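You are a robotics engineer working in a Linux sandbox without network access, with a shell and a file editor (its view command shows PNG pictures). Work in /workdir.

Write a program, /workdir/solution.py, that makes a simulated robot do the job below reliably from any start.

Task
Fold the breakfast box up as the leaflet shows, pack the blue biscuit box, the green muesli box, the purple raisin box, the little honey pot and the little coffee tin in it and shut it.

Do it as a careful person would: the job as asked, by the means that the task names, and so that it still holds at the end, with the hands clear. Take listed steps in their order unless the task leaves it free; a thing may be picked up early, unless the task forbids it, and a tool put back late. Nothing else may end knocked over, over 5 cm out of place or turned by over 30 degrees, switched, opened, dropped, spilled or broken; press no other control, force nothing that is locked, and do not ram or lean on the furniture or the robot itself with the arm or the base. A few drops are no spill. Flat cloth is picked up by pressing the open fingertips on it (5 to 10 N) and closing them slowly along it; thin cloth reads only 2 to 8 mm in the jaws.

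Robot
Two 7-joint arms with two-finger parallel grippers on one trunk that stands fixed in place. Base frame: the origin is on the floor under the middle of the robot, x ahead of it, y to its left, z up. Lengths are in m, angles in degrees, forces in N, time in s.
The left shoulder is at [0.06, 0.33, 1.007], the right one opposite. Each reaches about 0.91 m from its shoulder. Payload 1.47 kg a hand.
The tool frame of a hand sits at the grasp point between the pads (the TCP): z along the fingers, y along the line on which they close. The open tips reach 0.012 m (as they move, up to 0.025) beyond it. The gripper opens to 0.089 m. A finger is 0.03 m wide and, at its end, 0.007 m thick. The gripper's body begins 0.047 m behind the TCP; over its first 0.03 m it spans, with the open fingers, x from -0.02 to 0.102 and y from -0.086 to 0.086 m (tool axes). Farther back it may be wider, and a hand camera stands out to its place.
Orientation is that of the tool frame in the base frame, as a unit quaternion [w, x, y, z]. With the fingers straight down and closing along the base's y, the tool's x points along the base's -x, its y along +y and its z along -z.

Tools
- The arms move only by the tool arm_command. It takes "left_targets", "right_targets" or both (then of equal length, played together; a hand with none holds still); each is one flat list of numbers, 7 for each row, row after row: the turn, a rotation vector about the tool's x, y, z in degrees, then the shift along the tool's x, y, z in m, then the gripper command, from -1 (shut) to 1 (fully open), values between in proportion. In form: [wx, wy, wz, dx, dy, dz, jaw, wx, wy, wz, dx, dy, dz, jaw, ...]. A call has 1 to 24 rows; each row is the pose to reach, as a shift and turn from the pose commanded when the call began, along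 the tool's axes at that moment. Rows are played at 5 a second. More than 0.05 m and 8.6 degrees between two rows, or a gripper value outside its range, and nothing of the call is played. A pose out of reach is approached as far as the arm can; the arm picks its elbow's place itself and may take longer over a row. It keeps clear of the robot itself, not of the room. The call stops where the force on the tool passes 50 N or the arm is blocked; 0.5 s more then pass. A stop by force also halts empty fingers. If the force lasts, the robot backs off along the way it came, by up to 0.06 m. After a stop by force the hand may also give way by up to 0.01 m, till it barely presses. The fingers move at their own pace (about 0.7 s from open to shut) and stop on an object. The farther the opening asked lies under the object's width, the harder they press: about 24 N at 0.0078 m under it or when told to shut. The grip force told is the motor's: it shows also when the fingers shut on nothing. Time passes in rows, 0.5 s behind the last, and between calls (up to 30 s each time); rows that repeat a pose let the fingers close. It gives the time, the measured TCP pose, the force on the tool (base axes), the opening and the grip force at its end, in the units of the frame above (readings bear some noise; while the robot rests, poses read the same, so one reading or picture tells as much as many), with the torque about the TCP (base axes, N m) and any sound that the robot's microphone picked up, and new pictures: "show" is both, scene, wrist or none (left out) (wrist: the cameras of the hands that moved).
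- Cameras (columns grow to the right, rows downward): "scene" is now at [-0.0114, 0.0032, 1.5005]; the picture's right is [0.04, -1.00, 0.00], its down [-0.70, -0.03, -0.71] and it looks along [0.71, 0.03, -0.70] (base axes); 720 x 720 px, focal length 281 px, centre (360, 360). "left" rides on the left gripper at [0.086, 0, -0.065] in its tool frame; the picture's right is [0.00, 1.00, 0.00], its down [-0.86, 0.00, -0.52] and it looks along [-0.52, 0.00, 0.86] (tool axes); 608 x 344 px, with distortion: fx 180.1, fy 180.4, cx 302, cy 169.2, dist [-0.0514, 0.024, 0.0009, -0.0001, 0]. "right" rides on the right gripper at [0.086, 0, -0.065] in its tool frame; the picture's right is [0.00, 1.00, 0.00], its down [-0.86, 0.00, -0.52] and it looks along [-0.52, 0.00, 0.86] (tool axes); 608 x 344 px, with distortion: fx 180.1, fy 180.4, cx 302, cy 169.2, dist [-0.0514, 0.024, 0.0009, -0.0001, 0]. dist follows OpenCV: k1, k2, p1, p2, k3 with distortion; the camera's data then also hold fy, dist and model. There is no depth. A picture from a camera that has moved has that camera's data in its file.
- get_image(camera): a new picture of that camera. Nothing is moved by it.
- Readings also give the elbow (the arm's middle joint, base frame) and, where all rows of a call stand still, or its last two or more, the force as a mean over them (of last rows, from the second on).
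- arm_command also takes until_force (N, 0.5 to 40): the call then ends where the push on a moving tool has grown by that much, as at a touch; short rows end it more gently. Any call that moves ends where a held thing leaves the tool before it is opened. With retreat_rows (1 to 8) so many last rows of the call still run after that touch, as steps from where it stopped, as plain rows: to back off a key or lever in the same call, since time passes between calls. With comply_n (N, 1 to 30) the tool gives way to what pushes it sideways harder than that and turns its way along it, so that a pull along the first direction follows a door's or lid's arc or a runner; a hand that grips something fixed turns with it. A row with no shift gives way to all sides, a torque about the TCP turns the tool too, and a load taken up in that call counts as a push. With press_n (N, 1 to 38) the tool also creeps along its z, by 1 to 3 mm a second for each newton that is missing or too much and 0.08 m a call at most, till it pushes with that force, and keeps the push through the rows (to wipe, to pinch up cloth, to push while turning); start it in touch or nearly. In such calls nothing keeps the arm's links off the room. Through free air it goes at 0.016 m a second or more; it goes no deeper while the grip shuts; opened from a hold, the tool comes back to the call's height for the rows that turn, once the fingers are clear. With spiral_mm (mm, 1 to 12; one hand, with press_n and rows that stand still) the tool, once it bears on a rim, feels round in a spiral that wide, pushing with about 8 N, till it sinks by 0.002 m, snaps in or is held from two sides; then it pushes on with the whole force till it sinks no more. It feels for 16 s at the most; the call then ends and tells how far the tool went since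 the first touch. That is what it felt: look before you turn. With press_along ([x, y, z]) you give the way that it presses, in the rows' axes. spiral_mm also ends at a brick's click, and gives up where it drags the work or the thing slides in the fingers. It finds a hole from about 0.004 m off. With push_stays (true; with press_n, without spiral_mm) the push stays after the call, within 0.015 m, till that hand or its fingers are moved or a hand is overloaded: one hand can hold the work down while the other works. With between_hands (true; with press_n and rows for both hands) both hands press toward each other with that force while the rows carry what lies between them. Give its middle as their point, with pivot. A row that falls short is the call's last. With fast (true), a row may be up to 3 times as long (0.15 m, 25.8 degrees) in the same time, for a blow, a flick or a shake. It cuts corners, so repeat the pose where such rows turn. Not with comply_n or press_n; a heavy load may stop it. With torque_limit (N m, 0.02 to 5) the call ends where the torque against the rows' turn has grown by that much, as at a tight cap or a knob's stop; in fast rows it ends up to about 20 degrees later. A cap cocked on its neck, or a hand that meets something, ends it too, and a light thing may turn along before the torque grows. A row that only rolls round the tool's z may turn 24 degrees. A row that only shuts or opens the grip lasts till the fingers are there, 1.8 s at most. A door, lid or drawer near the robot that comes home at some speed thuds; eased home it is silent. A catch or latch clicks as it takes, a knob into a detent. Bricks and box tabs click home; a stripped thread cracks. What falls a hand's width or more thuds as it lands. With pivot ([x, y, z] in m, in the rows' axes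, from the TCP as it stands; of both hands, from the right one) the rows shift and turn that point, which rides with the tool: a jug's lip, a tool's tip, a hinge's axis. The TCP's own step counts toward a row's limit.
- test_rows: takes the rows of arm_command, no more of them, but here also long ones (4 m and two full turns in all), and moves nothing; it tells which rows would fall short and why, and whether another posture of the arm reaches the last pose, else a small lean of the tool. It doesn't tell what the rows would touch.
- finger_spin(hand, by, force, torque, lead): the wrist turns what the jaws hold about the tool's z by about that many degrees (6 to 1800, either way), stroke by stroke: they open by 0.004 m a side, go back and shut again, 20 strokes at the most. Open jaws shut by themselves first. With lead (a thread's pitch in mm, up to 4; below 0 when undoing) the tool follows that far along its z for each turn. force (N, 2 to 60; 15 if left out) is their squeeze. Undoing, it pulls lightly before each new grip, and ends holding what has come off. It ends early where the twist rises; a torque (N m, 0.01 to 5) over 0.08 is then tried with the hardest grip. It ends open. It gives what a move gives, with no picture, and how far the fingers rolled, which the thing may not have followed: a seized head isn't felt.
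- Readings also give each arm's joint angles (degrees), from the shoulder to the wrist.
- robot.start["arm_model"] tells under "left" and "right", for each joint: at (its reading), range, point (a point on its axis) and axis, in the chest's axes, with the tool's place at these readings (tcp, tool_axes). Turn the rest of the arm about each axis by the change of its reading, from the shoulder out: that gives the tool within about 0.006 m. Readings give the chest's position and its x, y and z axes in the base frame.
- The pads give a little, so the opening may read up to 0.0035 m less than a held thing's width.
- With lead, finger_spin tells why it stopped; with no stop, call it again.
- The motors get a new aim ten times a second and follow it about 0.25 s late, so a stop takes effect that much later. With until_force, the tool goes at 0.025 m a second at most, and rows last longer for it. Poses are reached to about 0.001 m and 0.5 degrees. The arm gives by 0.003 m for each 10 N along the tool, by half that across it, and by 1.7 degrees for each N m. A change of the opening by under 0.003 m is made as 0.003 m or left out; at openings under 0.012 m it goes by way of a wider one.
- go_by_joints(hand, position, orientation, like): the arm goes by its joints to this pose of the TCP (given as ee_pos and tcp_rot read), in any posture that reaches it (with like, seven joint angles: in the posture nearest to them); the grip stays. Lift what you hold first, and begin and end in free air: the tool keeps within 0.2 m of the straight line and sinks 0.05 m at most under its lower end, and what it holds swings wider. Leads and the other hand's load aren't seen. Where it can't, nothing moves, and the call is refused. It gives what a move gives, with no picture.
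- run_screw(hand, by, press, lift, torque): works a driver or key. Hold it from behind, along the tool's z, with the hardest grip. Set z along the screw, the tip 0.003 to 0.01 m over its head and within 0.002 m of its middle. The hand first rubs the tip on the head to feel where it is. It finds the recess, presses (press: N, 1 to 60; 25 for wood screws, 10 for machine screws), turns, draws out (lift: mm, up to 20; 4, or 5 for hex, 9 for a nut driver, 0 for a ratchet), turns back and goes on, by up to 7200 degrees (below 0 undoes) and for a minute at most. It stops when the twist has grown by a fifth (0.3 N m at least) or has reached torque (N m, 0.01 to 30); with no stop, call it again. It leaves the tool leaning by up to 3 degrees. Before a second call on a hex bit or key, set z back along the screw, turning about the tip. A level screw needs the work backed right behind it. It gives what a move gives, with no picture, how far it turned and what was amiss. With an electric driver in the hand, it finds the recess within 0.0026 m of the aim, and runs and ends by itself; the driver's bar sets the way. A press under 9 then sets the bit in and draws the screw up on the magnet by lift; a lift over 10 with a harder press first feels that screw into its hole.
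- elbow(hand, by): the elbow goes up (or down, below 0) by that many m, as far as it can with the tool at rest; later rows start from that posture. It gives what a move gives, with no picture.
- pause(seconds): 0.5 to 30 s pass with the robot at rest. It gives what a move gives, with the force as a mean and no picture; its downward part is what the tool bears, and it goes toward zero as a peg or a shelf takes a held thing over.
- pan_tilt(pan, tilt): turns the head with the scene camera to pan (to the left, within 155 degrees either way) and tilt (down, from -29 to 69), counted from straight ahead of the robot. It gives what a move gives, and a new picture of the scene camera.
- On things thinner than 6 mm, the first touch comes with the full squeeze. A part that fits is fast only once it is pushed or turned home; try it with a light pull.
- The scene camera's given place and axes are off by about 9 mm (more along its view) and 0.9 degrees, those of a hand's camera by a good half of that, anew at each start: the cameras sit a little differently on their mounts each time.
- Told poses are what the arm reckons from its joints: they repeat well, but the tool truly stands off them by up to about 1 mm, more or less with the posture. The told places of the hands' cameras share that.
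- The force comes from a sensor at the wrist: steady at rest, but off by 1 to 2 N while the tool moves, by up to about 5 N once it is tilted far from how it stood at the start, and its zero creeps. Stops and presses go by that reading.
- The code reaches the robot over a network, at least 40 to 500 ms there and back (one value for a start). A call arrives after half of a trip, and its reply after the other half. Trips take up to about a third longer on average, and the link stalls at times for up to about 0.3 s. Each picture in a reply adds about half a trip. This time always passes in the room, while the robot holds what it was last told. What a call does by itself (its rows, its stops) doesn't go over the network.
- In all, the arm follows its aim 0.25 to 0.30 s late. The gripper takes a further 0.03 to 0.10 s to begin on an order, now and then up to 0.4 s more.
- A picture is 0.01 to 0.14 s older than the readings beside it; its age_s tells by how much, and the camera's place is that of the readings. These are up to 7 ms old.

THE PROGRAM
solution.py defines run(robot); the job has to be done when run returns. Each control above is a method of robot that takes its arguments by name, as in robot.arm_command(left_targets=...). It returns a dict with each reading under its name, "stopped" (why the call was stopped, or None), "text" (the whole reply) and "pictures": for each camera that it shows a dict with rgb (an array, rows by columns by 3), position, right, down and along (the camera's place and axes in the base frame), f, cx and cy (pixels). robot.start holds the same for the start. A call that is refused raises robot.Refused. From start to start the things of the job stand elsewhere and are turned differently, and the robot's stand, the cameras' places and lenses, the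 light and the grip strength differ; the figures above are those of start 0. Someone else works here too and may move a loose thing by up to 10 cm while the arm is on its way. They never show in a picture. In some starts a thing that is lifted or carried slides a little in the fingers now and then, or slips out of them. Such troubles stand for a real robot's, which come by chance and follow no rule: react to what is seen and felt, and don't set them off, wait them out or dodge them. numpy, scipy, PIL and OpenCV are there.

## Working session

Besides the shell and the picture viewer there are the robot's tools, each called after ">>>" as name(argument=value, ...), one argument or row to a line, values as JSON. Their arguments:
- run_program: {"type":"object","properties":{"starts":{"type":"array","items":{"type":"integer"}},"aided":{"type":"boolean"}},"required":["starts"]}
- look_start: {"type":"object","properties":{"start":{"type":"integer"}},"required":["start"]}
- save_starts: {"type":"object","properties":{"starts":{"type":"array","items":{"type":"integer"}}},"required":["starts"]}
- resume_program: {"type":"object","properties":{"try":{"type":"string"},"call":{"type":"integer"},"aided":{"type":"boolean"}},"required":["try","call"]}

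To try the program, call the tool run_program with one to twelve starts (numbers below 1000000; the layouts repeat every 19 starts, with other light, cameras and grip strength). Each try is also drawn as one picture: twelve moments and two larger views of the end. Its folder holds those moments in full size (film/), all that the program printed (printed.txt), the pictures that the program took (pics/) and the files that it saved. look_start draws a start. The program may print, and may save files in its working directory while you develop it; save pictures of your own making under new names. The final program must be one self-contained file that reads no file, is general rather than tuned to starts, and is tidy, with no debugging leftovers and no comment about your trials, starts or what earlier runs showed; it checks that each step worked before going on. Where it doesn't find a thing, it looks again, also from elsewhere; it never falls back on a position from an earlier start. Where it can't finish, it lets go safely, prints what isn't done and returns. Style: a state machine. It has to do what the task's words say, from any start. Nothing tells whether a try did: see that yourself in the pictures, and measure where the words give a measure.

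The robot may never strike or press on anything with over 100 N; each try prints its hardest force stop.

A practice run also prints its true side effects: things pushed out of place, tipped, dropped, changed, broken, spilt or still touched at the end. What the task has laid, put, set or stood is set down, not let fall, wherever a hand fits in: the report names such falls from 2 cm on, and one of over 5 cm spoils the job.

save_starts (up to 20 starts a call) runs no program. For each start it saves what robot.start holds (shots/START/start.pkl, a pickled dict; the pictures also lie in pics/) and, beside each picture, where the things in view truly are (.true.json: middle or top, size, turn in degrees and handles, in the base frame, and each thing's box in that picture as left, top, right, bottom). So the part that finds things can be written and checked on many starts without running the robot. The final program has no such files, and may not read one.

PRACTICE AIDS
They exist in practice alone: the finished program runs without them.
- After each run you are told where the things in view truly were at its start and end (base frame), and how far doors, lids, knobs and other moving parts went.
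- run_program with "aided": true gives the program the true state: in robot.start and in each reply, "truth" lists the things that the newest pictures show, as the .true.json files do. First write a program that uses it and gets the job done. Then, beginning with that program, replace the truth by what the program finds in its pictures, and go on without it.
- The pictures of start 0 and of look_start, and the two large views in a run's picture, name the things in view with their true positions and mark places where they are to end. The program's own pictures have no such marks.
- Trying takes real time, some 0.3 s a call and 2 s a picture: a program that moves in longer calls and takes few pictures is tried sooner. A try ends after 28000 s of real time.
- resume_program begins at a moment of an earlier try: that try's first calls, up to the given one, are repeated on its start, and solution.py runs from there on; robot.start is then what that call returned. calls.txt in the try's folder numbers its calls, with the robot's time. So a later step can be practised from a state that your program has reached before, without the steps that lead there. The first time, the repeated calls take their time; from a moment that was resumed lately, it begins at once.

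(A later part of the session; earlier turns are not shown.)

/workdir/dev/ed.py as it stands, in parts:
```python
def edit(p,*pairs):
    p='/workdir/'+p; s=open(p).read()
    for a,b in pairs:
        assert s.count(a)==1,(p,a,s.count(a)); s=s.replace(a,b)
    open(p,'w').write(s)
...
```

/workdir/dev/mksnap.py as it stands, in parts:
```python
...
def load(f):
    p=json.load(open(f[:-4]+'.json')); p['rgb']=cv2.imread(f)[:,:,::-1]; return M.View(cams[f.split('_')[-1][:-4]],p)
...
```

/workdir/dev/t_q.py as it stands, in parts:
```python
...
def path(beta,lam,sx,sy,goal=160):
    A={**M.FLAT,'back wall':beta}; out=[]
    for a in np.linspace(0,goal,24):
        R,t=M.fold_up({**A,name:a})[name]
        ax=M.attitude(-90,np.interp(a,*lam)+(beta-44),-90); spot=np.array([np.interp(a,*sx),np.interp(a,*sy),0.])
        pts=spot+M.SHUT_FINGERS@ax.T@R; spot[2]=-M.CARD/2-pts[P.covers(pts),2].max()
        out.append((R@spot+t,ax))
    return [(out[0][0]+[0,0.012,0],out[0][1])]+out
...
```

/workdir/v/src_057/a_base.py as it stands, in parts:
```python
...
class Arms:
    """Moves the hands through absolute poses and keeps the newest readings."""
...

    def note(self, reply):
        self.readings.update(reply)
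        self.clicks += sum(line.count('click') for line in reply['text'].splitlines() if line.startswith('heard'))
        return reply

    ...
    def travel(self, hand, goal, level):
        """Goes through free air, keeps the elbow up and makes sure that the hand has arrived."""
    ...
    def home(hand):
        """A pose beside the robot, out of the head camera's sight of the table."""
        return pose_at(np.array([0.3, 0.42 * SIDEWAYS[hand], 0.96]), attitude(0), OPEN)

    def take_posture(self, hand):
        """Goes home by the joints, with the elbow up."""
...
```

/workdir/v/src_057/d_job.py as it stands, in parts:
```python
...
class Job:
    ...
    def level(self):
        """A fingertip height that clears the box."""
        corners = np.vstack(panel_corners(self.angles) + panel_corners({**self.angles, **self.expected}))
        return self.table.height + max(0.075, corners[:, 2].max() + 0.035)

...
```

```bash
cd /workdir && cat src/d_job.py
```

```text
# ---------------------------------------------------------------- weighing plans

AMPLE = 0.012


def key_poses(poses, every=5):
    return poses[:-1:every] + poses[-1:]


def room_of(plan, table, needed=-np.inf):
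    """The least margin, in m, that a plan leaves to the arms' limits, anything tall and the table's edge."""
    room = np.inf
    for move in plan:
        for hand, poses in move.paths.items():
            poses = key_poses(poses)
            room = min(room, comfort(hand, poses))
            for pose in poses:
                if room < needed:
                    return room
                balls = hand_balls(hand, pose)
                room = min(room, table.clearance(balls[:-3]) - 0.005)
                if tip_of(pose)[2] < table.height + 0.003:
                    room = min(room, balls[[0, 4], 0].min() - table.front + 0.008)
    return room


def best_plan(plans, room):
    """The first plan with ample room, or else the one with the most, if it has any."""
    most, best = 0.0, None
    for plan in plans:
        margin = room(plan, most)
        if margin >= AMPLE:
            return plan
        if margin >= most:
            most, best = margin, plan
    return best


def swept_by(plan):
    """The balls that the hands fill while they carry out a plan."""
    return np.vstack([hand_balls(hand, pose)[:8] for move in plan for hand, poses in move.paths.items()
                      for pose in key_poses(poses, 2)])


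def lies_at(thing, place, goal, distance):
    return (np.linalg.norm((place.origin - goal.origin)[:2]) < distance
            and (thing.round or abs(wrap(place.yaw - goal.yaw, 180)) < 12))


def frames_between(start, goal, swing, lead):
    """Frames from `start` to `goal`; with `lead` above 0 the slide comes before the turn, below 0 after it."""
    shift = goal.origin - start.origin
    count = int(4 + (1 + abs(lead)) * max(abs(swing) / 4, np.linalg.norm(shift) / 0.012))

    def timed(share, early):
        return np.clip(share * (1 + abs(lead)) - max(0, -early), 0, 1)

    return [start.moved(*(shift * timed(share, lead))[:2], swing * timed(share, -lead))
            for share in np.linspace(0, 1, count)]


# ---------------------------------------------------------------- the job

HEAD_TILT = 52
USUAL_TABLE_HEIGHT = 0.74
SIDE_UP = 68
OVER_WALL = 0.068
PAD_GIVE = 0.0003


class Job:
    """What is known of the table, the box and the things, and the means to look at them and move them."""

    def __init__(self, robot):
        self.robot = robot
        self.arms = Arms(robot)
        self.cameras = {name: Camera(name) for name in ('scene', *SIDEWAYS)}
        self.table = None
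        self.box = None
        self.angles = dict(FLAT)
        self.expected = {}
        self.places = {}
        self.packed = set()
        self.locked = False
        self.seen = False
        self.worker = None
        self.tries = Counter()

    def count(self, task, most):
        self.tries[task] += 1
        if self.tries[task] > most:
            raise GiveUp(f'no headway with the {task}')

    # ---- looking

    def picture(self, camera):
        return View(self.cameras[camera], self.robot.get_image(camera=camera)['pictures'][camera])

    def level(self):
        """A fingertip height that clears the box."""
        corners = np.vstack(panel_corners(self.angles) + panel_corners({**self.angles, **self.expected}))
        return self.table.height + max(0.075, corners[:, 2].max() + 0.035)

    def go_home(self, but=None):
        for hand in sorted(SIDEWAYS, key=lambda hand: -tip_of(self.arms.aim[hand])[2]):
            if hand != but and np.linalg.norm(self.arms.aim[hand].tcp - Arms.home(hand).tcp) > 0.02:
                self.arms.travel(hand, Arms.home(hand), self.level() + 0.03)

    def head_views(self):
        """Pictures of the table with the hands out of the way: straight ahead first, then from aside."""
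        self.go_home()
        yield self.picture('scene')
        for pan in (25, -25):
            self.arms.note(self.robot.pan_tilt(pan=pan, tilt=HEAD_TILT))
            view = self.picture('scene')
            self.arms.note(self.robot.pan_tilt(pan=0, tilt=HEAD_TILT))
            yield view

    def find_box(self):
        grid = Grid((0.2, -0.75), (1.1, 0.75), 0.005)
        for view in self.head_views():
            for angles in ({**self.angles, **self.expected}, self.angles):
                box = search_box(view, grid, self.table.height, angles, self.box)
                if box:
                    self.box, _ = fit_box([view], box, angles)
                    return view
        raise Trouble('the box is nowhere to be seen')

    def looking_height(self):
        """It clears the box; the wings of the raised lid are in the picture only from higher up."""
        least = 0.32 if any('wing' in name for name in self.expected) else 0.21
        return max(least, self.level() - self.table.height + 0.02)

    def view_of_box(self, hand, camera, height):
        """A picture from above the box, or as near to that as the hand gets."""
        middle = self.box.world([0.0, 0.04, 0.0])
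        inward = unit((shoulder(hand) - middle) * [1, 1, 0]) @ self.box.axes
        plans = ([travel(hand, looking_pose(self.box, ([0.0, 0.04, 0.0] + inward * back)[:2], camera, height))]
                 for back in np.arange(0, 0.3, 0.02))
        plan = best_plan(plans, self.room)
        if not plan:
            return None
        self.arms.travel(hand, plan[0].paths[hand][0], self.level() + 0.03)
        return self.picture(hand)

    def look_at_box(self):
        """Finds the box's frame and the angles of the creases that were worked on last."""
        height = self.looking_height()
        sprung = ['back wall'] if self.locked else ['right side', 'left side']
        sprung += ['lid', 'flap'] if self.angles['lid'] else []
        likely = {**{name: self.angles[name] for name in sprung}, **self.expected}
        for _ in range(3):
            hand, camera = max(product(SIDEWAYS, (0, 180)), key=lambda choice: self.room(
                [travel(choice[0], looking_pose(self.box, (0.0, 0.04), choice[1], height))]))
            self.go_home(but=hand)
            view = self.view_of_box(hand, camera, height)
            if view:
                box, _ = max((fit_box([view], self.box, {**self.angles, **change}) for change in (likely, {})),
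                             key=lambda fit: fit[1])
                angles = fit_angles(view, box, self.angles, likely)
                box, share = fit_box([view], box, angles, spans=(0.005, 0.003))
                if share > 0.55:
                    self.box, self.angles, self.expected = box, angles, {}
                    return view
            self.find_box()
        raise Trouble('the box does not look as it should')

    def searching_views(self):
        """Pictures from the head, then from each hand over the box and over its half of the table."""
        yield from self.head_views()
        for hand, camera in product(SIDEWAYS, (0, 180) if self.locked else ()):
            self.go_home(but=hand)
            if view := self.view_of_box(hand, camera, self.looking_height()):
                yield view
        for hand, y in product(SIDEWAYS, (0.42, 0.15)):
            spots = (Frame(x, y * SIDEWAYS[hand], self.table.height, 0.0) for x in (0.58, 0.5, 0.42))
            plan = best_plan(([travel(hand, looking_pose(spot, (0.0, 0.0), 0, 0.26))] for spot in spots), self.room)
            if plan:
                self.go_home(but=hand)
                self.arms.travel(hand, plan[0].paths[hand][0], self.level() + 0.03)
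                yield self.picture(hand)

    def spot(self, view, thing, grid, floor, allowed=True):
        """Looks for a thing away from the places of the others."""
        for other, place in self.places.items():
            if other != thing:
                allowed = allowed & (np.linalg.norm(grid.points(floor) - place.origin, axis=-1) > 0.03)
        return find_thing(view, thing, grid, floor, allowed)

    def unplaced(self):
        return [thing for thing in THINGS if thing not in self.places]

    def look_into_box(self, view, things):
        grid = Grid(self.box.origin - 0.16, self.box.origin + 0.16, 0.001)
        inside = (np.abs(self.box.local(grid.points(0))[..., :2]) < (0.09, 0.05)).all(axis=-1)
        for thing in things:
            if place := self.spot(view, thing, grid, self.table.height + CARD, inside):
                self.places[thing] = place
                self.packed.add(thing)

    def look_over_table(self, view, known):
        """A place that is known stays as it is while the picture agrees with it or the box hides it."""
        grid = Grid((0.28, -0.7), (1.0, 0.7), 0.002)
        points = grid.points(self.table.height)
        allowed = (points[..., 0] > self.table.front - 0.01) & (Table.grid.look_up(self.table.free, points) > 0.012)
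        if self.locked:
            allowed &= (np.abs(self.box.local(points)[..., :2]) > (0.11, 0.075)).any(axis=-1)
        for thing in self.unplaced():
            place, old = self.spot(view, thing, grid, self.table.height, allowed), known.get(thing)
            if old and (lies_at(thing, place, old, 0.012) if place else self.box_hides(view, thing, old)):
                place = old
            if place:
                self.places[thing] = place
                self.packed.discard(thing)

    def box_hides(self, view, thing, place):
        """Whether the box stands between the camera and a part of the thing's top."""
        top = place.world([(x * thing.length, y * thing.width, thing.height) for x in (-0.4, 0.4) for y in (-0.4, 0.4)])
        return (first_hit(fold_up(self.angles), self.box.local(view.eye()), self.box.local(top)) < 1).any()

    def look_for_things(self, from_above):
        """Sees which things lie in the box and where the others are."""
        loose = {thing: place for thing, place in self.places.items() if thing not in self.packed}
        self.places = {}
        if self.locked:
            self.look_into_box(from_above, [thing for thing in THINGS if thing not in loose])
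        views = self.searching_views()
        while self.unplaced() and (view := next(views, None)):
            if self.locked and view.camera.on_hand:
                self.look_into_box(view, self.unplaced())
            self.look_over_table(view, loose)

    def look_closely(self, hand, thing):
        """Corrects a thing's place from where the hand is, or else from higher up; tells whether it may be there."""
        known, pose = self.places[thing], self.arms.aim[hand]
        grid = Grid(known.origin - 0.12, known.origin + 0.12, 0.0008)
        for higher in (False, True):
            if higher:
                self.arms.move(hand, [shifted(pose, 0.08 * UP + 0.04 * unit(shoulder(hand) - pose.tcp))] * 3)
            view = self.picture(hand)
            place = self.spot(view, thing, grid, known.origin[2])
            hidden = self.box_hides(view, thing, place or known)
            if place and not hidden:
                self.places[thing] = place
                return True
        return hidden

    def look(self):
        if not self.seen:
            view = self.look_at_box()
            if self.angles['back wall'] + self.angles['lid'] < 115:
                self.look_for_things(view)
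            self.seen = True

    def is_shut(self):
        return self.angles['back wall'] > 78 and self.angles['lid'] > 80

    def feel_table(self):
        """The table's height, by a touch on the middle of the blank."""
        plans = ([travel(hand, self.box.pose([0.0, 0.0, 0.05], attitude(camera)))]
                 for hand, camera in product(SIDEWAYS, (0, 90, -90, 180)))
        plan = best_plan(plans, self.room)
        if not plan:
            raise Trouble('no hand gets at the blank')
        (hand, (above,)), = plan[0].paths.items()
        self.perform(plan)
        if not self.arms.feel(hand, shifted(above, -0.09 * UP), 3):
            raise Trouble('the table is not where it seemed to be')
        self.arms.bear(hand, [self.arms.aim[hand]], 8, 0.004)
        height = tip_of(self.arms.measured(hand)._replace(width=0.0))[2] - CARD + PAD_GIVE
        self.arms.move(hand, [above], 0.02)
        return height

    # ---- moving

    def room(self, plan, needed=-np.inf):
        return room_of(plan, self.table, needed)

    def room_to_carry(self, thing, box, plan, needed=-np.inf):
        """The margin of a carrying plan, also to the box at `box` and, for the load, to the table's edge."""
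        room = self.room(plan, needed)
        if room < needed:
            return room
        (hand, poses), = plan[3].paths.items()
        path = rows_through(poses[0], poses, 0.025)
        tips = np.array([tip_of(pose) for pose in path])
        balls = [hand_balls(hand, pose)[:-3] for pose in path]
        room = min(room, comfort(hand, poses), self.table.clearance(np.vstack(balls)) - 0.005)
        walls = box_balls(box, self.angles)
        walls = walls[walls[:, 2] > self.table.height + 0.012]
        if not len(walls):
            return room
        if thing in self.packed:
            return min(room, gap_between(np.vstack(balls), walls) + 0.008)
        low = tips[tips[:, 2] < self.table.height + CARRY_HEIGHT + 0.015]
        balls.append(np.column_stack([low, np.full(len(low), thing.length / 2 + 0.003)]))
        nearest = min(self.table.front + 0.015, tips[0, 0] - AMPLE)
        return min(room, gap_between(np.vstack(balls), walls), tips[:, 0].min() - nearest)

    def perform(self, plan):
        self.seen = False
        arms = self.arms
        for move in plan:
            (hand, poses), *_ = move.paths.items()
            self.worker = hand
            if move.kind == 'travel':
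                near = np.linalg.norm((poses[0].tcp - arms.aim[hand].tcp)[:2]) < 0.03
                arms.travel(hand, poses[0], 0.0 if near else self.level())
            elif move.kind == 'feel':
                if arms.feel(hand, poses[0], 5):
                    raise Trouble(f'something is in the way of the {hand} hand')
            elif move.kind == 'bear':
                arms.bear(hand, poses, move.force, move.step)
            elif move.kind == 'together':
                arms.move_both(move.paths['left'], move.paths['right'], move.step)
            else:
                arms.move(hand, poses, move.step)
            if move.wait:
                arms.pause(move.wait)
            if move.grip and not max(0.001, move.grip - 0.0045) < arms.width(hand) < move.grip + 0.003:
                raise Trouble(f'the {hand} hand has not got hold')

    def set_down(self, hand, opened):
        """Lowers the load till it rests and lets it go, unless it comes to rest much too high."""
        arms = self.arms
        arms.feel(hand, shifted(opened, -0.005 * UP)._replace(width=arms.aim[hand].width), 2.5)
        if arms.measured(hand).tcp[2] > opened.tcp[2] + 0.025:
            return False
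        arms.carrying = None
        opened = arms.aim[hand]._replace(width=opened.width)
        arms.move(hand, [opened] * 3 + [within_reach(hand, shifted(opened, 0.08 * UP))], 0.02)
        return True

    def carry(self, thing, plan):
        """Carries out a carrying plan; where the thing cannot be set down, it is taken back."""
        (hand, (opened,)), = plan[4].paths.items()
        del self.places[thing]
        self.perform(plan[:3])
        self.arms.carrying = thing.name
        self.perform(plan[3:4])
        if not self.set_down(hand, opened):
            self.arms.move(hand, plan[3].paths[hand][::-1], 0.025)
            self.set_down(hand, plan[1].paths[hand][0])
            raise Trouble(f'something is in the way of the {thing.name}')

    def move_thing(self, thing, plans):
        """Looks at a thing from near by and carries it by the best of `plans(place)`; tells whether there was one."""
        looked_from = None
        for looks in range(4):
            place = self.places[thing]
            plan = best_plan(plans(place), lambda plan, needed: self.room_to_carry(thing, self.box, plan, needed))
            if not plan:
                return looks > 0
            (hand, (pose,)), = plan[0].paths.items()
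            self.go_home(but=hand)
            if looks == 3 or looked_from and looked_from[0] == hand and is_near(pose, looked_from[1], 0.012, 15):
                break
            self.count(thing.name, 30)
            self.perform(plan[:1])
            looked_from = hand, pose
            if not self.look_closely(hand, thing):
                del self.places[thing]
                raise Trouble(f'the {thing.name} is not where it was')
        self.carry(thing, plan)
        return True

    def grips(self, thing, place, box=None, upright=False):
        """The hands and attitudes that can take a thing beside the others and the box, the plainest first."""
        others = [thing_balls(other, at) for other, at in self.places.items() if other != thing]
        others = np.vstack(others + ([box_balls(box, self.angles)] if box else []) + [np.zeros((1, 4))])
        cameras = range(0, 360, 30) if thing.round else (90, -90) if upright else (90, -90, 0, 180)
        hands = sorted(SIDEWAYS, key=lambda hand: np.linalg.norm(place.origin - shoulder(hand)))
        for hand, lean in product(hands, (0,) if upright else (0, 15, -15, 30, -30)):
            for camera in sorted(cameras, key=lambda camera: abs(
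                    roll(hand, gripping(thing, place, attitude(camera))) + 40)):
                axes = attitude(camera, lean, camera)
                plan = taking_plan(hand, thing, place, axes)
                if self.room(plan, 0) >= 0 and gap_between(swept_by(plan), others) > -0.005:
                    yield hand, camera, axes

    def park(self, thing, zone):
        """Puts a thing aside, out of `zone` and of the place where the box is worked on; tells whether it can."""
        station = self.station()
        later = np.array([(*station.world([x, y, 0]), 0.1) for x in (-0.14, 0, 0.14)
                          for y in np.arange(-0.16, 0.33, 0.06)]
                         + [(*self.box.toward(station, share).origin, 0.3) for share in (0, 0.5, 1)])
        others = np.array([at.origin for other, at in self.places.items() if other != thing]).reshape(-1, 3)
        bare = cv2.erode(self.table.bare.astype(np.uint8), disc(0.06 / Table.grid.cell))

        def plans(place):
            spots = [np.array([x, y, self.table.height]) for x in np.arange(0.36, 0.8, 0.03)
                     for y in np.arange(-0.54, 0.55, 0.03)]
            spots = [spot for spot in spots if Table.grid.look_up(bare, spot)
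                     and (np.linalg.norm(others - spot, axis=1) > 0.105).all()
                     and gap_between(np.array([[*spot, 0.045]]), zone) > 0.01]
            spots.sort(key=lambda spot: np.linalg.norm(spot - place.origin)
                       - 20 * min(0.0, gap_between(np.array([[*spot, 0.045]]), later)))
            grips = [grip for _, of_hand in groupby(self.grips(thing, place, self.box), key=lambda grip: grip[0])
                     for grip in islice(of_hand, 4)]
            for spot, (hand, _, axes), swing in product(spots[:80], grips, (0, 40, -40, 80, -80)):
                goal = Frame(*spot, place.yaw + swing)
                if any(self.room(taking_plan(hand, thing, goal, attitude(camera)), AMPLE) >= AMPLE
                       for camera in (90, -90)):
                    yield carrying_plan(hand, thing, place, axes, [goal.moved(dz=CARRY_HEIGHT)], goal)

        return self.move_thing(thing, plans)

    def clear(self, zone):
        """Parks a thing that lies in the zone; tells whether the zone was clear already."""
        for thing, place in self.places.items():
            if thing not in self.packed and gap_between(thing_balls(thing, place), zone) < 0.008:
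                if not self.park(thing, zone):
                    raise Trouble(f'there is no way to move the {thing.name}')
                return False
        return True

    def station(self):
        """The box's frame at which both hands get at it best: lengthwise ahead, with the lid to the left."""
        return Frame(max(0.49, self.table.front + 0.125), -0.1, self.table.height, 0.0)

    def swept_by_box(self, frames):
        outline = box_balls(Frame(0, 0, 0, 0), self.angles)[::3]
        return np.vstack([np.column_stack([frame.world(outline[:, :3]), outline[:, 3]]) for frame in frames])

    def leg(self, start, goal):
        """A plan that steers the box from `start` to `goal` by a wall that stands, and the frames on the way.

        A blank that is still flat is dragged a part of the way.
        """
        walls = [FRONT_WALL] if self.locked else []
        if self.angles['back wall'] < 20:
            walls += [side_wall(sign) for sign, side in SIDE_NAME.items() if self.angles[side + ' side'] > SIDE_UP]

        def steerings():
            nearest = wrap(goal.yaw - start.yaw)
            needed = min(0.015, self.table.clearance(self.swept_by_box([start])) - 0.002)
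            for swing, lead in product((nearest, nearest - 360 * np.sign(nearest)), (0, 1, -1)):
                frames = frames_between(start, goal, swing, lead)
                if abs(swing) < 240 and self.table.clearance(self.swept_by_box(frames[2:])) > needed:
                    for wall, hand, camera in product(walls, SIDEWAYS, (1, -1)):
                        yield steering_plan(hand, start, wall, camera, frames, 0.028), frames

        def drags():
            shift = goal.origin - start.origin
            shift *= 0.06 / max(0.06, np.linalg.norm(shift))
            for y, hand, camera in product((0.0, 0.1, 0.18, -0.1), SIDEWAYS, (0, 90, 180, -90)):
                yield (dragging_plan(hand, start, (0.0, y), camera, shift),
                       [start.moved(*(shift * share)[:2]) for share in (0, 0.5, 1)])

        return best_plan(steerings() if walls else drags(), lambda leg, needed: self.room(leg[0], needed))

    def first_of_two_legs(self, goal):
        """A leg to a frame halfway round, from which another one leads to `goal`."""
        nearest = wrap(goal.yaw - self.box.yaw)
        for swing, spot in product((nearest, nearest - 360 * np.sign(nearest)), (goal, self.box, self.station())):
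            halfway = Frame(*spot.origin, self.box.yaw + swing / 2)
            if abs(swing) > 20 and self.leg(halfway, goal) and (leg := self.leg(self.box, halfway)):
                return leg
        return None

    def bring_box(self, room_at, yaws, near):
        """Takes the box toward another frame, near `near`, with ample `room_at(frame)`; tells whether there is one."""
        x, y, z = self.station().origin
        goals = [Frame(x + dx, y + dy, z, yaw) for dx in (0, 0.02, -0.02, 0.04, 0.06, 0.08)
                 for dy in (0, 0.03, -0.03, 0.06, -0.06, 0.1, -0.1, 0.14, 0.18) for yaw in yaws]
        goals = [goal for goal in goals
                 if np.linalg.norm(goal.origin - self.box.origin) > 0.01 or abs(wrap(goal.yaw - self.box.yaw)) > 7]
        goals.sort(key=lambda goal: np.linalg.norm(goal.origin - near.origin) + 0.001 * abs(wrap(goal.yaw - near.yaw)))

        @cache
        def margin(goal):
            clearance = self.table.clearance(box_balls(goal, self.angles)) - 0.01
            return (min(clearance, room_at(goal)) if clearance > 0 else clearance) - 0.004

        for leg_to in (lambda goal: self.leg(self.box, goal), self.first_of_two_legs):
            goal = best_plan(goals, lambda goal, needed: margin(goal) if margin(goal) < needed or leg_to(goal) else -1)
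            if goal:
                plan, frames = leg_to(goal)
                if self.clear(np.vstack([self.swept_by_box(frames), swept_by(plan)])):
                    self.count('moving of the box', 25)
                    self.box = frames[-1]
                    self.perform(plan)
                return True
        return False

    def work(self, task, plans, expected, yaws=(0,)):
        """Carries out one of `plans(box)`, which should leave the angles `expected`, or else makes room for it."""
        def room_at(box):
            plan = best_plan(plans(box), self.room)
            return self.room(plan) if plan else -1

        plan = np.abs(wrap(np.array(yaws) - self.box.yaw)).min() < 10 and best_plan(plans(self.box), self.room)
        if not plan:
            if not self.bring_box(room_at, yaws, self.station()):
                raise Trouble('there is no place where the hands get at the box')
        elif self.clear(np.vstack([swept_by(plan), box_balls(self.box, self.angles)])):
            self.count(task, 5)
            try:
                self.perform(plan)
            finally:
                self.expected = expected

    def release(self, hand):
        """Sets down what the hand holds, lets go and backs off."""
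        arms = self.arms
        loaded, arms.carrying = arms.carrying and arms.width(hand) > 0.025, None
        if loaded:
            arms.feel(hand, shifted(arms.aim[hand], UP * (self.table.height - tip_of(arms.aim[hand])[2])), 2.5)
        opened = arms.aim[hand]._replace(width=min(OPEN, arms.width(hand) + 0.012))
        arms.move(hand, [opened] * 3 + [within_reach(hand, drawn_back(opened, 0.07))], 0.015)

    def recover(self):
        """Frees the hand that was at work, then the one that held the box, and takes both out of the way."""
        arms = self.arms
        self.seen = False
        for hand in SIDEWAYS:
            arms.aim_at_measured(hand)
        for hand in sorted(SIDEWAYS, key=lambda hand: hand != self.worker):
            if np.linalg.norm(arms.aim[hand].tcp - Arms.home(hand).tcp) > 0.02:
                with suppress(Trouble):
                    self.release(hand)
        if self.table:
            self.go_home()
```

```bash
cd /workdir && cat src/e_states.py
```

```text
# ---------------------------------------------------------------- the states
#
# Each state looks first and does one thing; it names the next state only once it sees its own work done.

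def survey(job):
    """Finds the table and the blank, feels the table's height and sees how the cameras sit on their mounts."""
    for camera in job.cameras.values():
        camera.mount = np.zeros(6)
    for hand in SIDEWAYS:
        job.arms.take_posture(hand)
    job.arms.note(job.robot.pan_tilt(pan=0, tilt=HEAD_TILT))
    job.table = Table(job.picture('scene'), USUAL_TABLE_HEIGHT)
    views = [job.find_box()]
    job.table = Table(views[0], job.feel_table())
    job.box = Frame(*job.box.origin[:2], job.table.height, job.box.yaw)
    for hand in SIDEWAYS:
        job.go_home(but=hand)
        away = bearing(job.box.origin - shoulder(hand)) - job.box.yaw
        views += filter(None, (job.view_of_box(hand, away + side, height)
                               for side, height in ((-90, 0.21), (0, 0.13), (90, 0.21))))
    box, _ = fit_box(views[1:], job.box, FLAT, (0.035, 0.02))
    views.append(next(job.head_views()))
    job.box, share = fit_box(views, box, FLAT, (0.03, 0.02, 0.012, 0.005, 0.003), list(job.cameras.values()))
    if share < 0.5:
        raise Trouble('the pictures of the blank do not agree')
    job.table = Table(views[-1], job.table.height)
    return sides


def sides(job):
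    job.look()
    flat = [sign for sign, side in SIDE_NAME.items() if job.angles[side + ' side'] <= SIDE_UP]
    if not flat:
        return ears

    def plans(box, sign):
        for worker, camera in product(SIDEWAYS, (1, -1)):
            holder = OTHER[worker]
            stroke_plan = side_plan(box, job.angles, sign, worker, camera, attitude(0))[3:-2]
            if job.room(stroke_plan, 0) < 0:
                continue
            working = np.vstack([hand_balls(worker, pose) for move in stroke_plan
                                 for pose in key_poses(move.paths[worker])])
            holdings = []
            for lean, toward, side in product((12, 24), range(0, 360, 30), (0, 90, -90)):
                holding = attitude(toward + side, lean, toward)
                pose = box.pose([-sign * 0.03, 0, CARD], holding)
                holdings.append((min(gap_between(hand_balls(holder, pose), working),
                                     job.room([travel(holder, pose)])), holding))
            room, holding = max(holdings, key=lambda option: option[0])
            if room > 0:
                yield side_plan(box, job.angles, sign, worker, camera, holding)

    sign = next((sign for sign in flat if best_plan(plans(job.box, sign), job.room)), flat[0])
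    name = SIDE_NAME[sign] + ' side'
    yaws = [job.box.yaw] + ([0, -30, -60, -90, 30, 60, 90] if len(flat) == 1 else [])
    job.work(name, lambda box: plans(box, sign), {name: 81}, yaws)
    return sides


def ears(job):
    job.look()
    for end, word, least, bend in ((-1, 'front', 72, 153), (1, 'back', 78, 162)):
        names = {sign: f'{side} {word} ear' for sign, side in SIDE_NAME.items()}
        short = {sign: (job.angles[name], bend + 3 * job.tries[word + ' ears'])
                 for sign, name in names.items() if job.angles[name] < least}
        if short:
            job.work(word + ' ears', lambda box: [ear_plan(box, end, short)],
                     {names[sign]: 86 for sign in short})
            return ears
    return front_wall


FRONT_LOCKED = dict.fromkeys(('right side', 'left side', 'front wall', 'wall top', 'inner wall',
                              'right front ear', 'left front ear'), 90.0)


def front_wall(job):
    job.look()
    if job.angles['front wall'] > 80 and job.angles['wall top'] + job.angles['inner wall'] > 140:
        if job.arms.clicks or job.tries['lock'] >= 2:
            job.locked = True
            job.angles.update(FRONT_LOCKED)
            return back_wall
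        job.work('lock', lambda box: [locking_plan(box, -0.03 if job.tries['lock'] else 0.03)], FRONT_LOCKED)
        return front_wall
    job.work('front wall', lambda box: [front_plan(box, job.angles)], FRONT_LOCKED)
    return front_wall


def back_wall(job):
    job.look()
    if job.angles['back wall'] > 33:
        return lid_edges
    job.work('back wall', lambda box: [back_plan(box)], {'back wall': 44})
    return back_wall


def lid_edges(job):
    job.look()
    for sign in (-1, 1):
        name = SIDE_NAME[sign] + ' wing'
        if job.angles[name] < 80:
            bend = 160 + (6 * job.tries[name] if job.angles[name] > 60 else 0)
            job.work(name, lambda box: [wing_plan(box, job.angles, sign, bend)], {name: 89}, (0, 20, 40))
            return lid_edges
    if job.angles['flap'] > 22:
        return packing
    job.work('flap', lambda box: [flap_plan(box, job.angles)], {'flap': 45}, (0, 20, 40))
    return lid_edges


def slot_of(thing, box):
    return Frame(*box.world([*thing.slot, CARD]), box.yaw)


def packing_plans(job, thing, place, box):
    """The ways to take a thing to its slot: in over the front wall or a side, or straight if it is in the box."""
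    x, y = thing.slot
    for hand, camera, axes in job.grips(thing, place, box, upright=True):
        for swing in (0, 180) if thing in job.packed else (0,):
            def at(x, y, z):
                return Frame(*box.world([x, y, z]), box.yaw - 90 - camera + swing)

            if comfort(hand, [gripping(thing, at(x, y, OVER_WALL), axes)]) < 0:
                continue
            ways = [[at(*entry, CARRY_HEIGHT), at(*entry, OVER_WALL), at(x, y, OVER_WALL)]
                    for entry in ((x, -0.125), (-0.18, -0.005), (0.18, -0.005))]
            ways.sort(key=lambda way: np.linalg.norm(way[0].origin - place.origin))
            for way in [[at(x, y, CARD + CARRY_HEIGHT)]] if thing in job.packed else ways:
                yield carrying_plan(hand, thing, place, axes, way, at(x, y, CARD))


def room_to_pack(job, things, box):
    """The least margin for packing these things into the box at the frame `box`."""
    least = np.inf
    for thing in things:
        room = partial(job.room_to_carry, thing, box)
        plan = best_plan(packing_plans(job, thing, job.places[thing], box), room)
        if not plan:
            return -1
        least = min(least, room(plan))
    return least


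def bring_together(job, loose):
    """Moves the box or a thing, so that a hand can take a thing into the box."""
    awkward = [thing for thing in loose if not any(job.grips(thing, job.places[thing], upright=True))]
    for things in [] if awkward else [loose] + [[thing] for thing in loose]:
        if job.bring_box(partial(room_to_pack, job, things), (-75, -60, -90), job.station().moved(0, 0.06, -70)):
            return
    thing = (awkward or loose)[0]
    balls = thing_balls(thing, job.places[thing])
    if not (job.park(thing, box_balls(job.box, job.angles)) or job.bring_box(
            lambda box: gap_between(balls, box_balls(box, job.angles)) - 0.08, (0, -75), job.station())):
        raise Trouble(f'there is no way to take the {thing.name} to the box')


def packing(job):
    job.look()
    loose = [thing for thing in THINGS if thing in job.places and thing not in job.packed]
    astray = [thing for thing in THINGS if thing in job.places and thing in job.packed
              and not lies_at(thing, job.places[thing], slot_of(thing, job.box), 0.011) and job.tries[thing.name] < 12]
    for thing in astray + loose:
        if job.move_thing(thing, lambda place: packing_plans(job, thing, place, job.box)):
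            return packing
    if len(job.packed) == len(THINGS):
        return shutting
    if not loose:
        raise Trouble('not to be seen: ' + ', '.join(thing.name for thing in THINGS if thing not in job.packed))
    bring_together(job, loose)
    return packing


def shutting(job):
    job.look()
    if job.is_shut():
        job.go_home()
        return None
    if len(job.packed) < len(THINGS):
        return packing
    job.work('lid', lambda box: [shutting_plan(box, job.angles)], {'back wall': 88, 'lid': 92, 'flap': 88})
    return shutting


STEPS = {'survey': 'finding the blank', 'sides': 'folding the sides up', 'ears': 'folding the ears in',
         'front_wall': 'locking the front wall', 'back_wall': 'raising the back wall',
         'lid_edges': "folding the lid's wings and flap", 'packing': 'packing the things',
         'shutting': 'shutting the lid'}
MOST_TROUBLES = 8


def run(robot):
    job, state = Job(robot), survey
    troubles = Counter()
    while state:
        try:
            state = state(job)
        except (Trouble, robot.Refused) as trouble:
            name = state.__name__
            print(f'Trouble in {STEPS[name]}: {trouble}')
            troubles[name] += 1
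            with suppress(Trouble, robot.Refused):
                job.recover()
            if troubles[name] >= MOST_TROUBLES or isinstance(trouble, GiveUp):
                print('Not done: ' + ', '.join(list(STEPS.values())[list(STEPS).index(name):]) + '.')
                return
    print('The box is folded, packed and shut.')
```

```bash
cd /workdir && python3 - <<'EOF'
import sys
sys.path.insert(0,'dev')
from ed import edit
edit('src/a_base.py',
("""    def note(self, reply):
""","""    def is_wound_up(self, hand):
        \"\"\"Whether the shoulder has turned over, which leaves its first joint little way to go.\"\"\"
        return abs(self.readings[hand + '_joint angles'][0]) > 100

    def note(self, reply):
"""))
edit('src/d_job.py',
("""                self.arms.travel(hand, Arms.home(hand), self.level() + 0.03)

    def head_views""","""                self.arms.travel(hand, Arms.home(hand), self.level() + 0.03)
                if self.arms.is_wound_up(hand):
                    self.arms.take_posture(hand)

    def head_views"""))
EOF
./build.sh; awk 'length>120' dev/main.py | head; cat dry.sh; grep -n "joint" dev/dry.py | head; python3 - <<'EOF'
import pickle,glob
f=sorted(glob.glob('/workdir/shots/*/start.pkl'))[0]
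s=pickle.load(open(f,'rb'))
print([k for k in s.keys()])
print(s['left_joint angles'])
for h in ('left','right'):
    m=s['arm_model'][h]
    print(h, m if not isinstance(m,dict) else [ (k, v if k!='joints' else [j['range'] for j in v]) for k,v in m.items()])
EOF
```

```text
#!/bin/sh
export OMP_NUM_THREADS=1; ./build.sh
(timeout 550 python3 dev/dry.py 0 1 2 3 4 5 6 7 8 > v/d1.txt 2>&1 &  timeout 550 python3 dev/dry.py 9 10 11 12 13 14 15 16 17 18 > v/d2.txt 2>&1; wait); cat v/d1.txt v/d2.txt | sed -E 's/\[ *([-0-9.]+) +([-0-9.]+) *\]/\1,\2/g; s/0\././g; s/ \| / /g; s/ #(ears|front_wall|back_wall|done)//g; s/pack //g' | cut -c1-420
['stopped', 'text', 'clock', 'left_ee_pos', 'left_tcp_rot', 'left_contact_force', 'left_ft_torque', 'left_grip_width', 'left_grip_force', 'left_joint angles', 'left_elbow', 'right_ee_pos', 'right_tcp_rot', 'right_contact_force', 'right_ft_torque', 'right_grip_width', 'right_grip_force', 'right_joint angles', 'right_elbow', 'chest position', 'chest axes', 'head pan, tilt', 'pictures', 'arm_model']
[4.4, 10.8, -43.9, 103.0, 8.0, 69.4, 138.2]
left [('at', [4.45, 10.79, -43.9, 103.02, 7.97, 69.35, 138.23]), ('range', [[-175.0, 175.0], [-116.0, 118.0], [-175.0, 175.0], [-3.0, 181.0], [-175.0, 175.0], [-95.0, 178.0], [-175.0, 175.0]]), ('point', [[0.06, 0.33, 0.0], [0.06, 0.33, 0.0], [0.1147, 0.3257, 0.2878], [0.1546, 0.3592, 0.2807], [0.4209, 0.5827, 0.2317], [0.4209, 0.5827, 0.2317], [0.4776, 0.6333, 0.1347]]), ('axis', [[0.0, 0.0, -1.0], [0.0776, 0.997, 0.0], [-0.1867, 0.0145, -0.9823], [-0.6232, 0.7712, 0.1299], [-0.6979, -0.6233, 0.3527], [-0.6661, 0.7458, 0.0001], [0.0002, 0.0, 1.0]]), ('slides', [False, False, False, False, False, False, False]), ('tcp', [0.4776, 0.6333, -0.0151]), ('tool_axes', [[-1.0, 0.0, 0.0002], [0.0, 1.0, 0.0], [-0.0002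, 0.0, -1.0]])]
right [('at', [73.83, -44.51, -40.56, 123.58, -27.21, 92.75, -138.92]), ('range', [[-175.0, 175.0], [-116.0, 118.0], [-175.0, 175.0], [-3.0, 181.0], [-175.0, 175.0], [-95.0, 178.0], [-175.0, 175.0]]), ('point', [[0.06, -0.33, 0.0], [0.06, -0.33, 0.0], [0.0028, -0.5273, 0.209], [0.0435, -0.5094, 0.2369], [0.3224, -0.314, 0.3226], [0.3224, -0.314, 0.3226], [0.3799, -0.2642, 0.2257]]), ('axis', [[0.0, 0.0, 1.0], [-0.9604, 0.2785, 0.0], [-0.1952, -0.6732, 0.7132], [-0.6005, 0.657, 0.4558], [0.754, 0.655, 0.0492], [-0.6558, 0.7549, -0.001], [0.0016, 0.0001, -1.0]]), ('slides', [False, False, False, False, False, False, False]), ('tcp', [0.3802, -0.2642, 0.0759]), ('tool_axes', [[-1.0, 0.0018, -0.0016], [0.0018, 1.0, 0.0001], [0.0016, 0.0001, -1.0]])]
```

```bash
cd /workdir && sed -n 1,70p dev/dry.py; grep -n "go_home" dev/dry.py
```

```text
"""kinematic dry run of the state machine on the saved layouts"""
import sys,time,json,pickle,traceback; sys.path.insert(0,'/workdir/dev'); sys.dont_write_bytecode=True
import numpy as np, main as M
np.set_printoptions(suppress=True,precision=3)
def truth(n):
    T={}
    for c in ('left','right','scene'):
        T.update({t['name']:t for t in json.load(open(f'/workdir/shots/{n}/pics/000_{c}.true.json'))['things']})
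    return T
class R:
    class Refused(Exception): pass
def dry(n,verbose=True,jitter=0,seed=0,hook=None,front=0,moved=0):
    rng=np.random.default_rng(seed)
    st=pickle.load(open(f'/workdir/shots/{n}/start.pkl','rb')); T=truth(n); r=R(); r.start=st
    job=M.Job(r); v=M.View(job.cameras['scene'],st['pictures']['scene']); job.table=pickle.load(open('/workdir/dev/tabs.pkl','rb'))[n]
    job.table.front+=front
    t=T['breakfast box']; job.box=M.Frame(*t['centre'][:2],0.74,t['yaw'])
    real={th:M.Frame(*T[th.name]['centre'][:2],0.74,T[th.name]['yaw']) for th in M.THINGS}
    inbox={}; log=[]; rows=[0]
    arms=job.arms
    for h in M.SIDEWAYS: arms.aim[h]=M.Arms.home(h)
    def play(rr):
        rows[0]+=max(map(len,rr.values()))
        for h,p in rr.items():
            if p: arms.aim[h]=p[-1]
    arms.play=play; arms.measured=lambda h:arms.aim[h]; arms.elbow_lean=lambda h:0; arms.pause=lambda s:None
    arms.feel=lambda h,g,f:(play({h:[g]}),False)[1]; arms.bear=lambda h,p,f,s:arms.move(h,p)
    def perform(plan):
        job.seen=False
        for m in plan:
            (h,ps),*_=m.paths.items()
            if m.kind=='travel': arms.travel(h,ps[0],job.level())
            elif m.kind=='together': arms.move_both(m.paths['left'],m.paths['right'],m.step)
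            else: arms.move(h,ps,m.step)
    job.perform=perform
    def look():
        if job.seen: return
        job.angles.update(job.expected); job.expected={}; arms.clicks=1
        if jitter: job.box=job.box.moved(*rng.normal(0,jitter,2),rng.normal(0,jitter*300))
        if moved and rng.random()<moved and len(inbox)<5:
            th=[t for t in M.THINGS if t not in inbox][rng.integers(5-len(inbox))]
            for _ in range(20):
                a=rng.uniform(0,360); p=real[th].moved(*(rng.uniform(0.03,0.1)*M.heading(a))[:2],rng.uniform(-30,30))
                if p.origin[0]>job.table.front+0.04 and abs(p.origin[1])<0.56 and p.origin[0]<0.86 and job.table.clearance(M.thing_balls(th,p))>0.03 and all(np.linalg.norm(p.origin-q.origin)>0.07 for t,q in real.items() if t!=th and t not in inbox) and M.gap_between(M.thing_balls(th,p),M.box_balls(job.box,job.angles))>0.01 and not (np.abs(job.box.local(p.origin)[:2]-[0,0.05])<(0.16,0.24)).all():
                    real[th]=p; log.append(f'(moved {th.colour} {p.origin[:2]})'); break
        job.places=dict(real); job.packed=set(inbox)
        for th in inbox: job.places[th]=M.slot_of(th,job.box)
        job.seen=True
        if hook: hook(job,real,inbox,log)
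    job.look=look; job.picture=lambda c:None; job.box_hides=lambda *a:False
    M.find_thing=lambda view,th,*a:real[th]
    carry=job.carry
    def carry2(th,plan):
        (h,(op,)),=plan[4].paths.items(); (h,(tk,)),=plan[1].paths.items(); p=job.places[th]
        g=M.tip_of(op); dy=M.split_attitude(op.axes)[0]-M.split_attitude(tk.axes)[0]
        real[th]=M.Frame(g[0],g[1],0.74,p.yaw+dy)
        if job.locked and (np.abs(job.box.local(g)[:2])<(0.1,0.06)).all(): inbox[th]=1; log.append(f'pack {th.colour}/{h[0]}')
        else: log.append(f'park {th.colour}/{h[0]} {p.origin[:2]}->{g[:2]}')
        carry(th,plan)
    job.carry=carry2
    bb=job.bring_box
    def bb2(*a):
        b=job.box; r=bb(*a)
        if job.box is not b: log.append(f'box {job.box.origin[:2]} {M.wrap(job.box.yaw):.0f}')
        return r
    job.bring_box=bb2
    state=M.sides; t0=time.process_time(); ok=False; troubles=0; worst=0
    log.append(f'front {job.table.front:.3f} box {job.box.origin[:2]} {job.box.yaw:.0f}')
    for i in range(150):
        t1=time.process_time()
```

```bash
cd /workdir && sed -i 's/arms.elbow_lean=lambda h:0;/arms.elbow_lean=lambda h:0; arms.is_wound_up=lambda h:False;/' dev/dry.py && cp dev/main.py solution.py && cp dev/main.py v/main_060.py && rm -rf v/src_060 && cp -r src v/src_060 && python3 -c "import ast;ast.parse(open('solution.py').read())" && md5sum solution.py && diff v/main_057.py solution.py
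```

```text
0dfda483ed9b898582ba0ab3e01bd406  solution.py
235a236,239
>     def is_wound_up(self, hand):
>         """Whether the shoulder has turned over, which leaves its first joint little way to go."""
>         return abs(self.readings[hand + '_joint angles'][0]) > 100
> 
1355a1360,1361
>                 if self.arms.is_wound_up(hand):
>                     self.arms.take_posture(hand)
```

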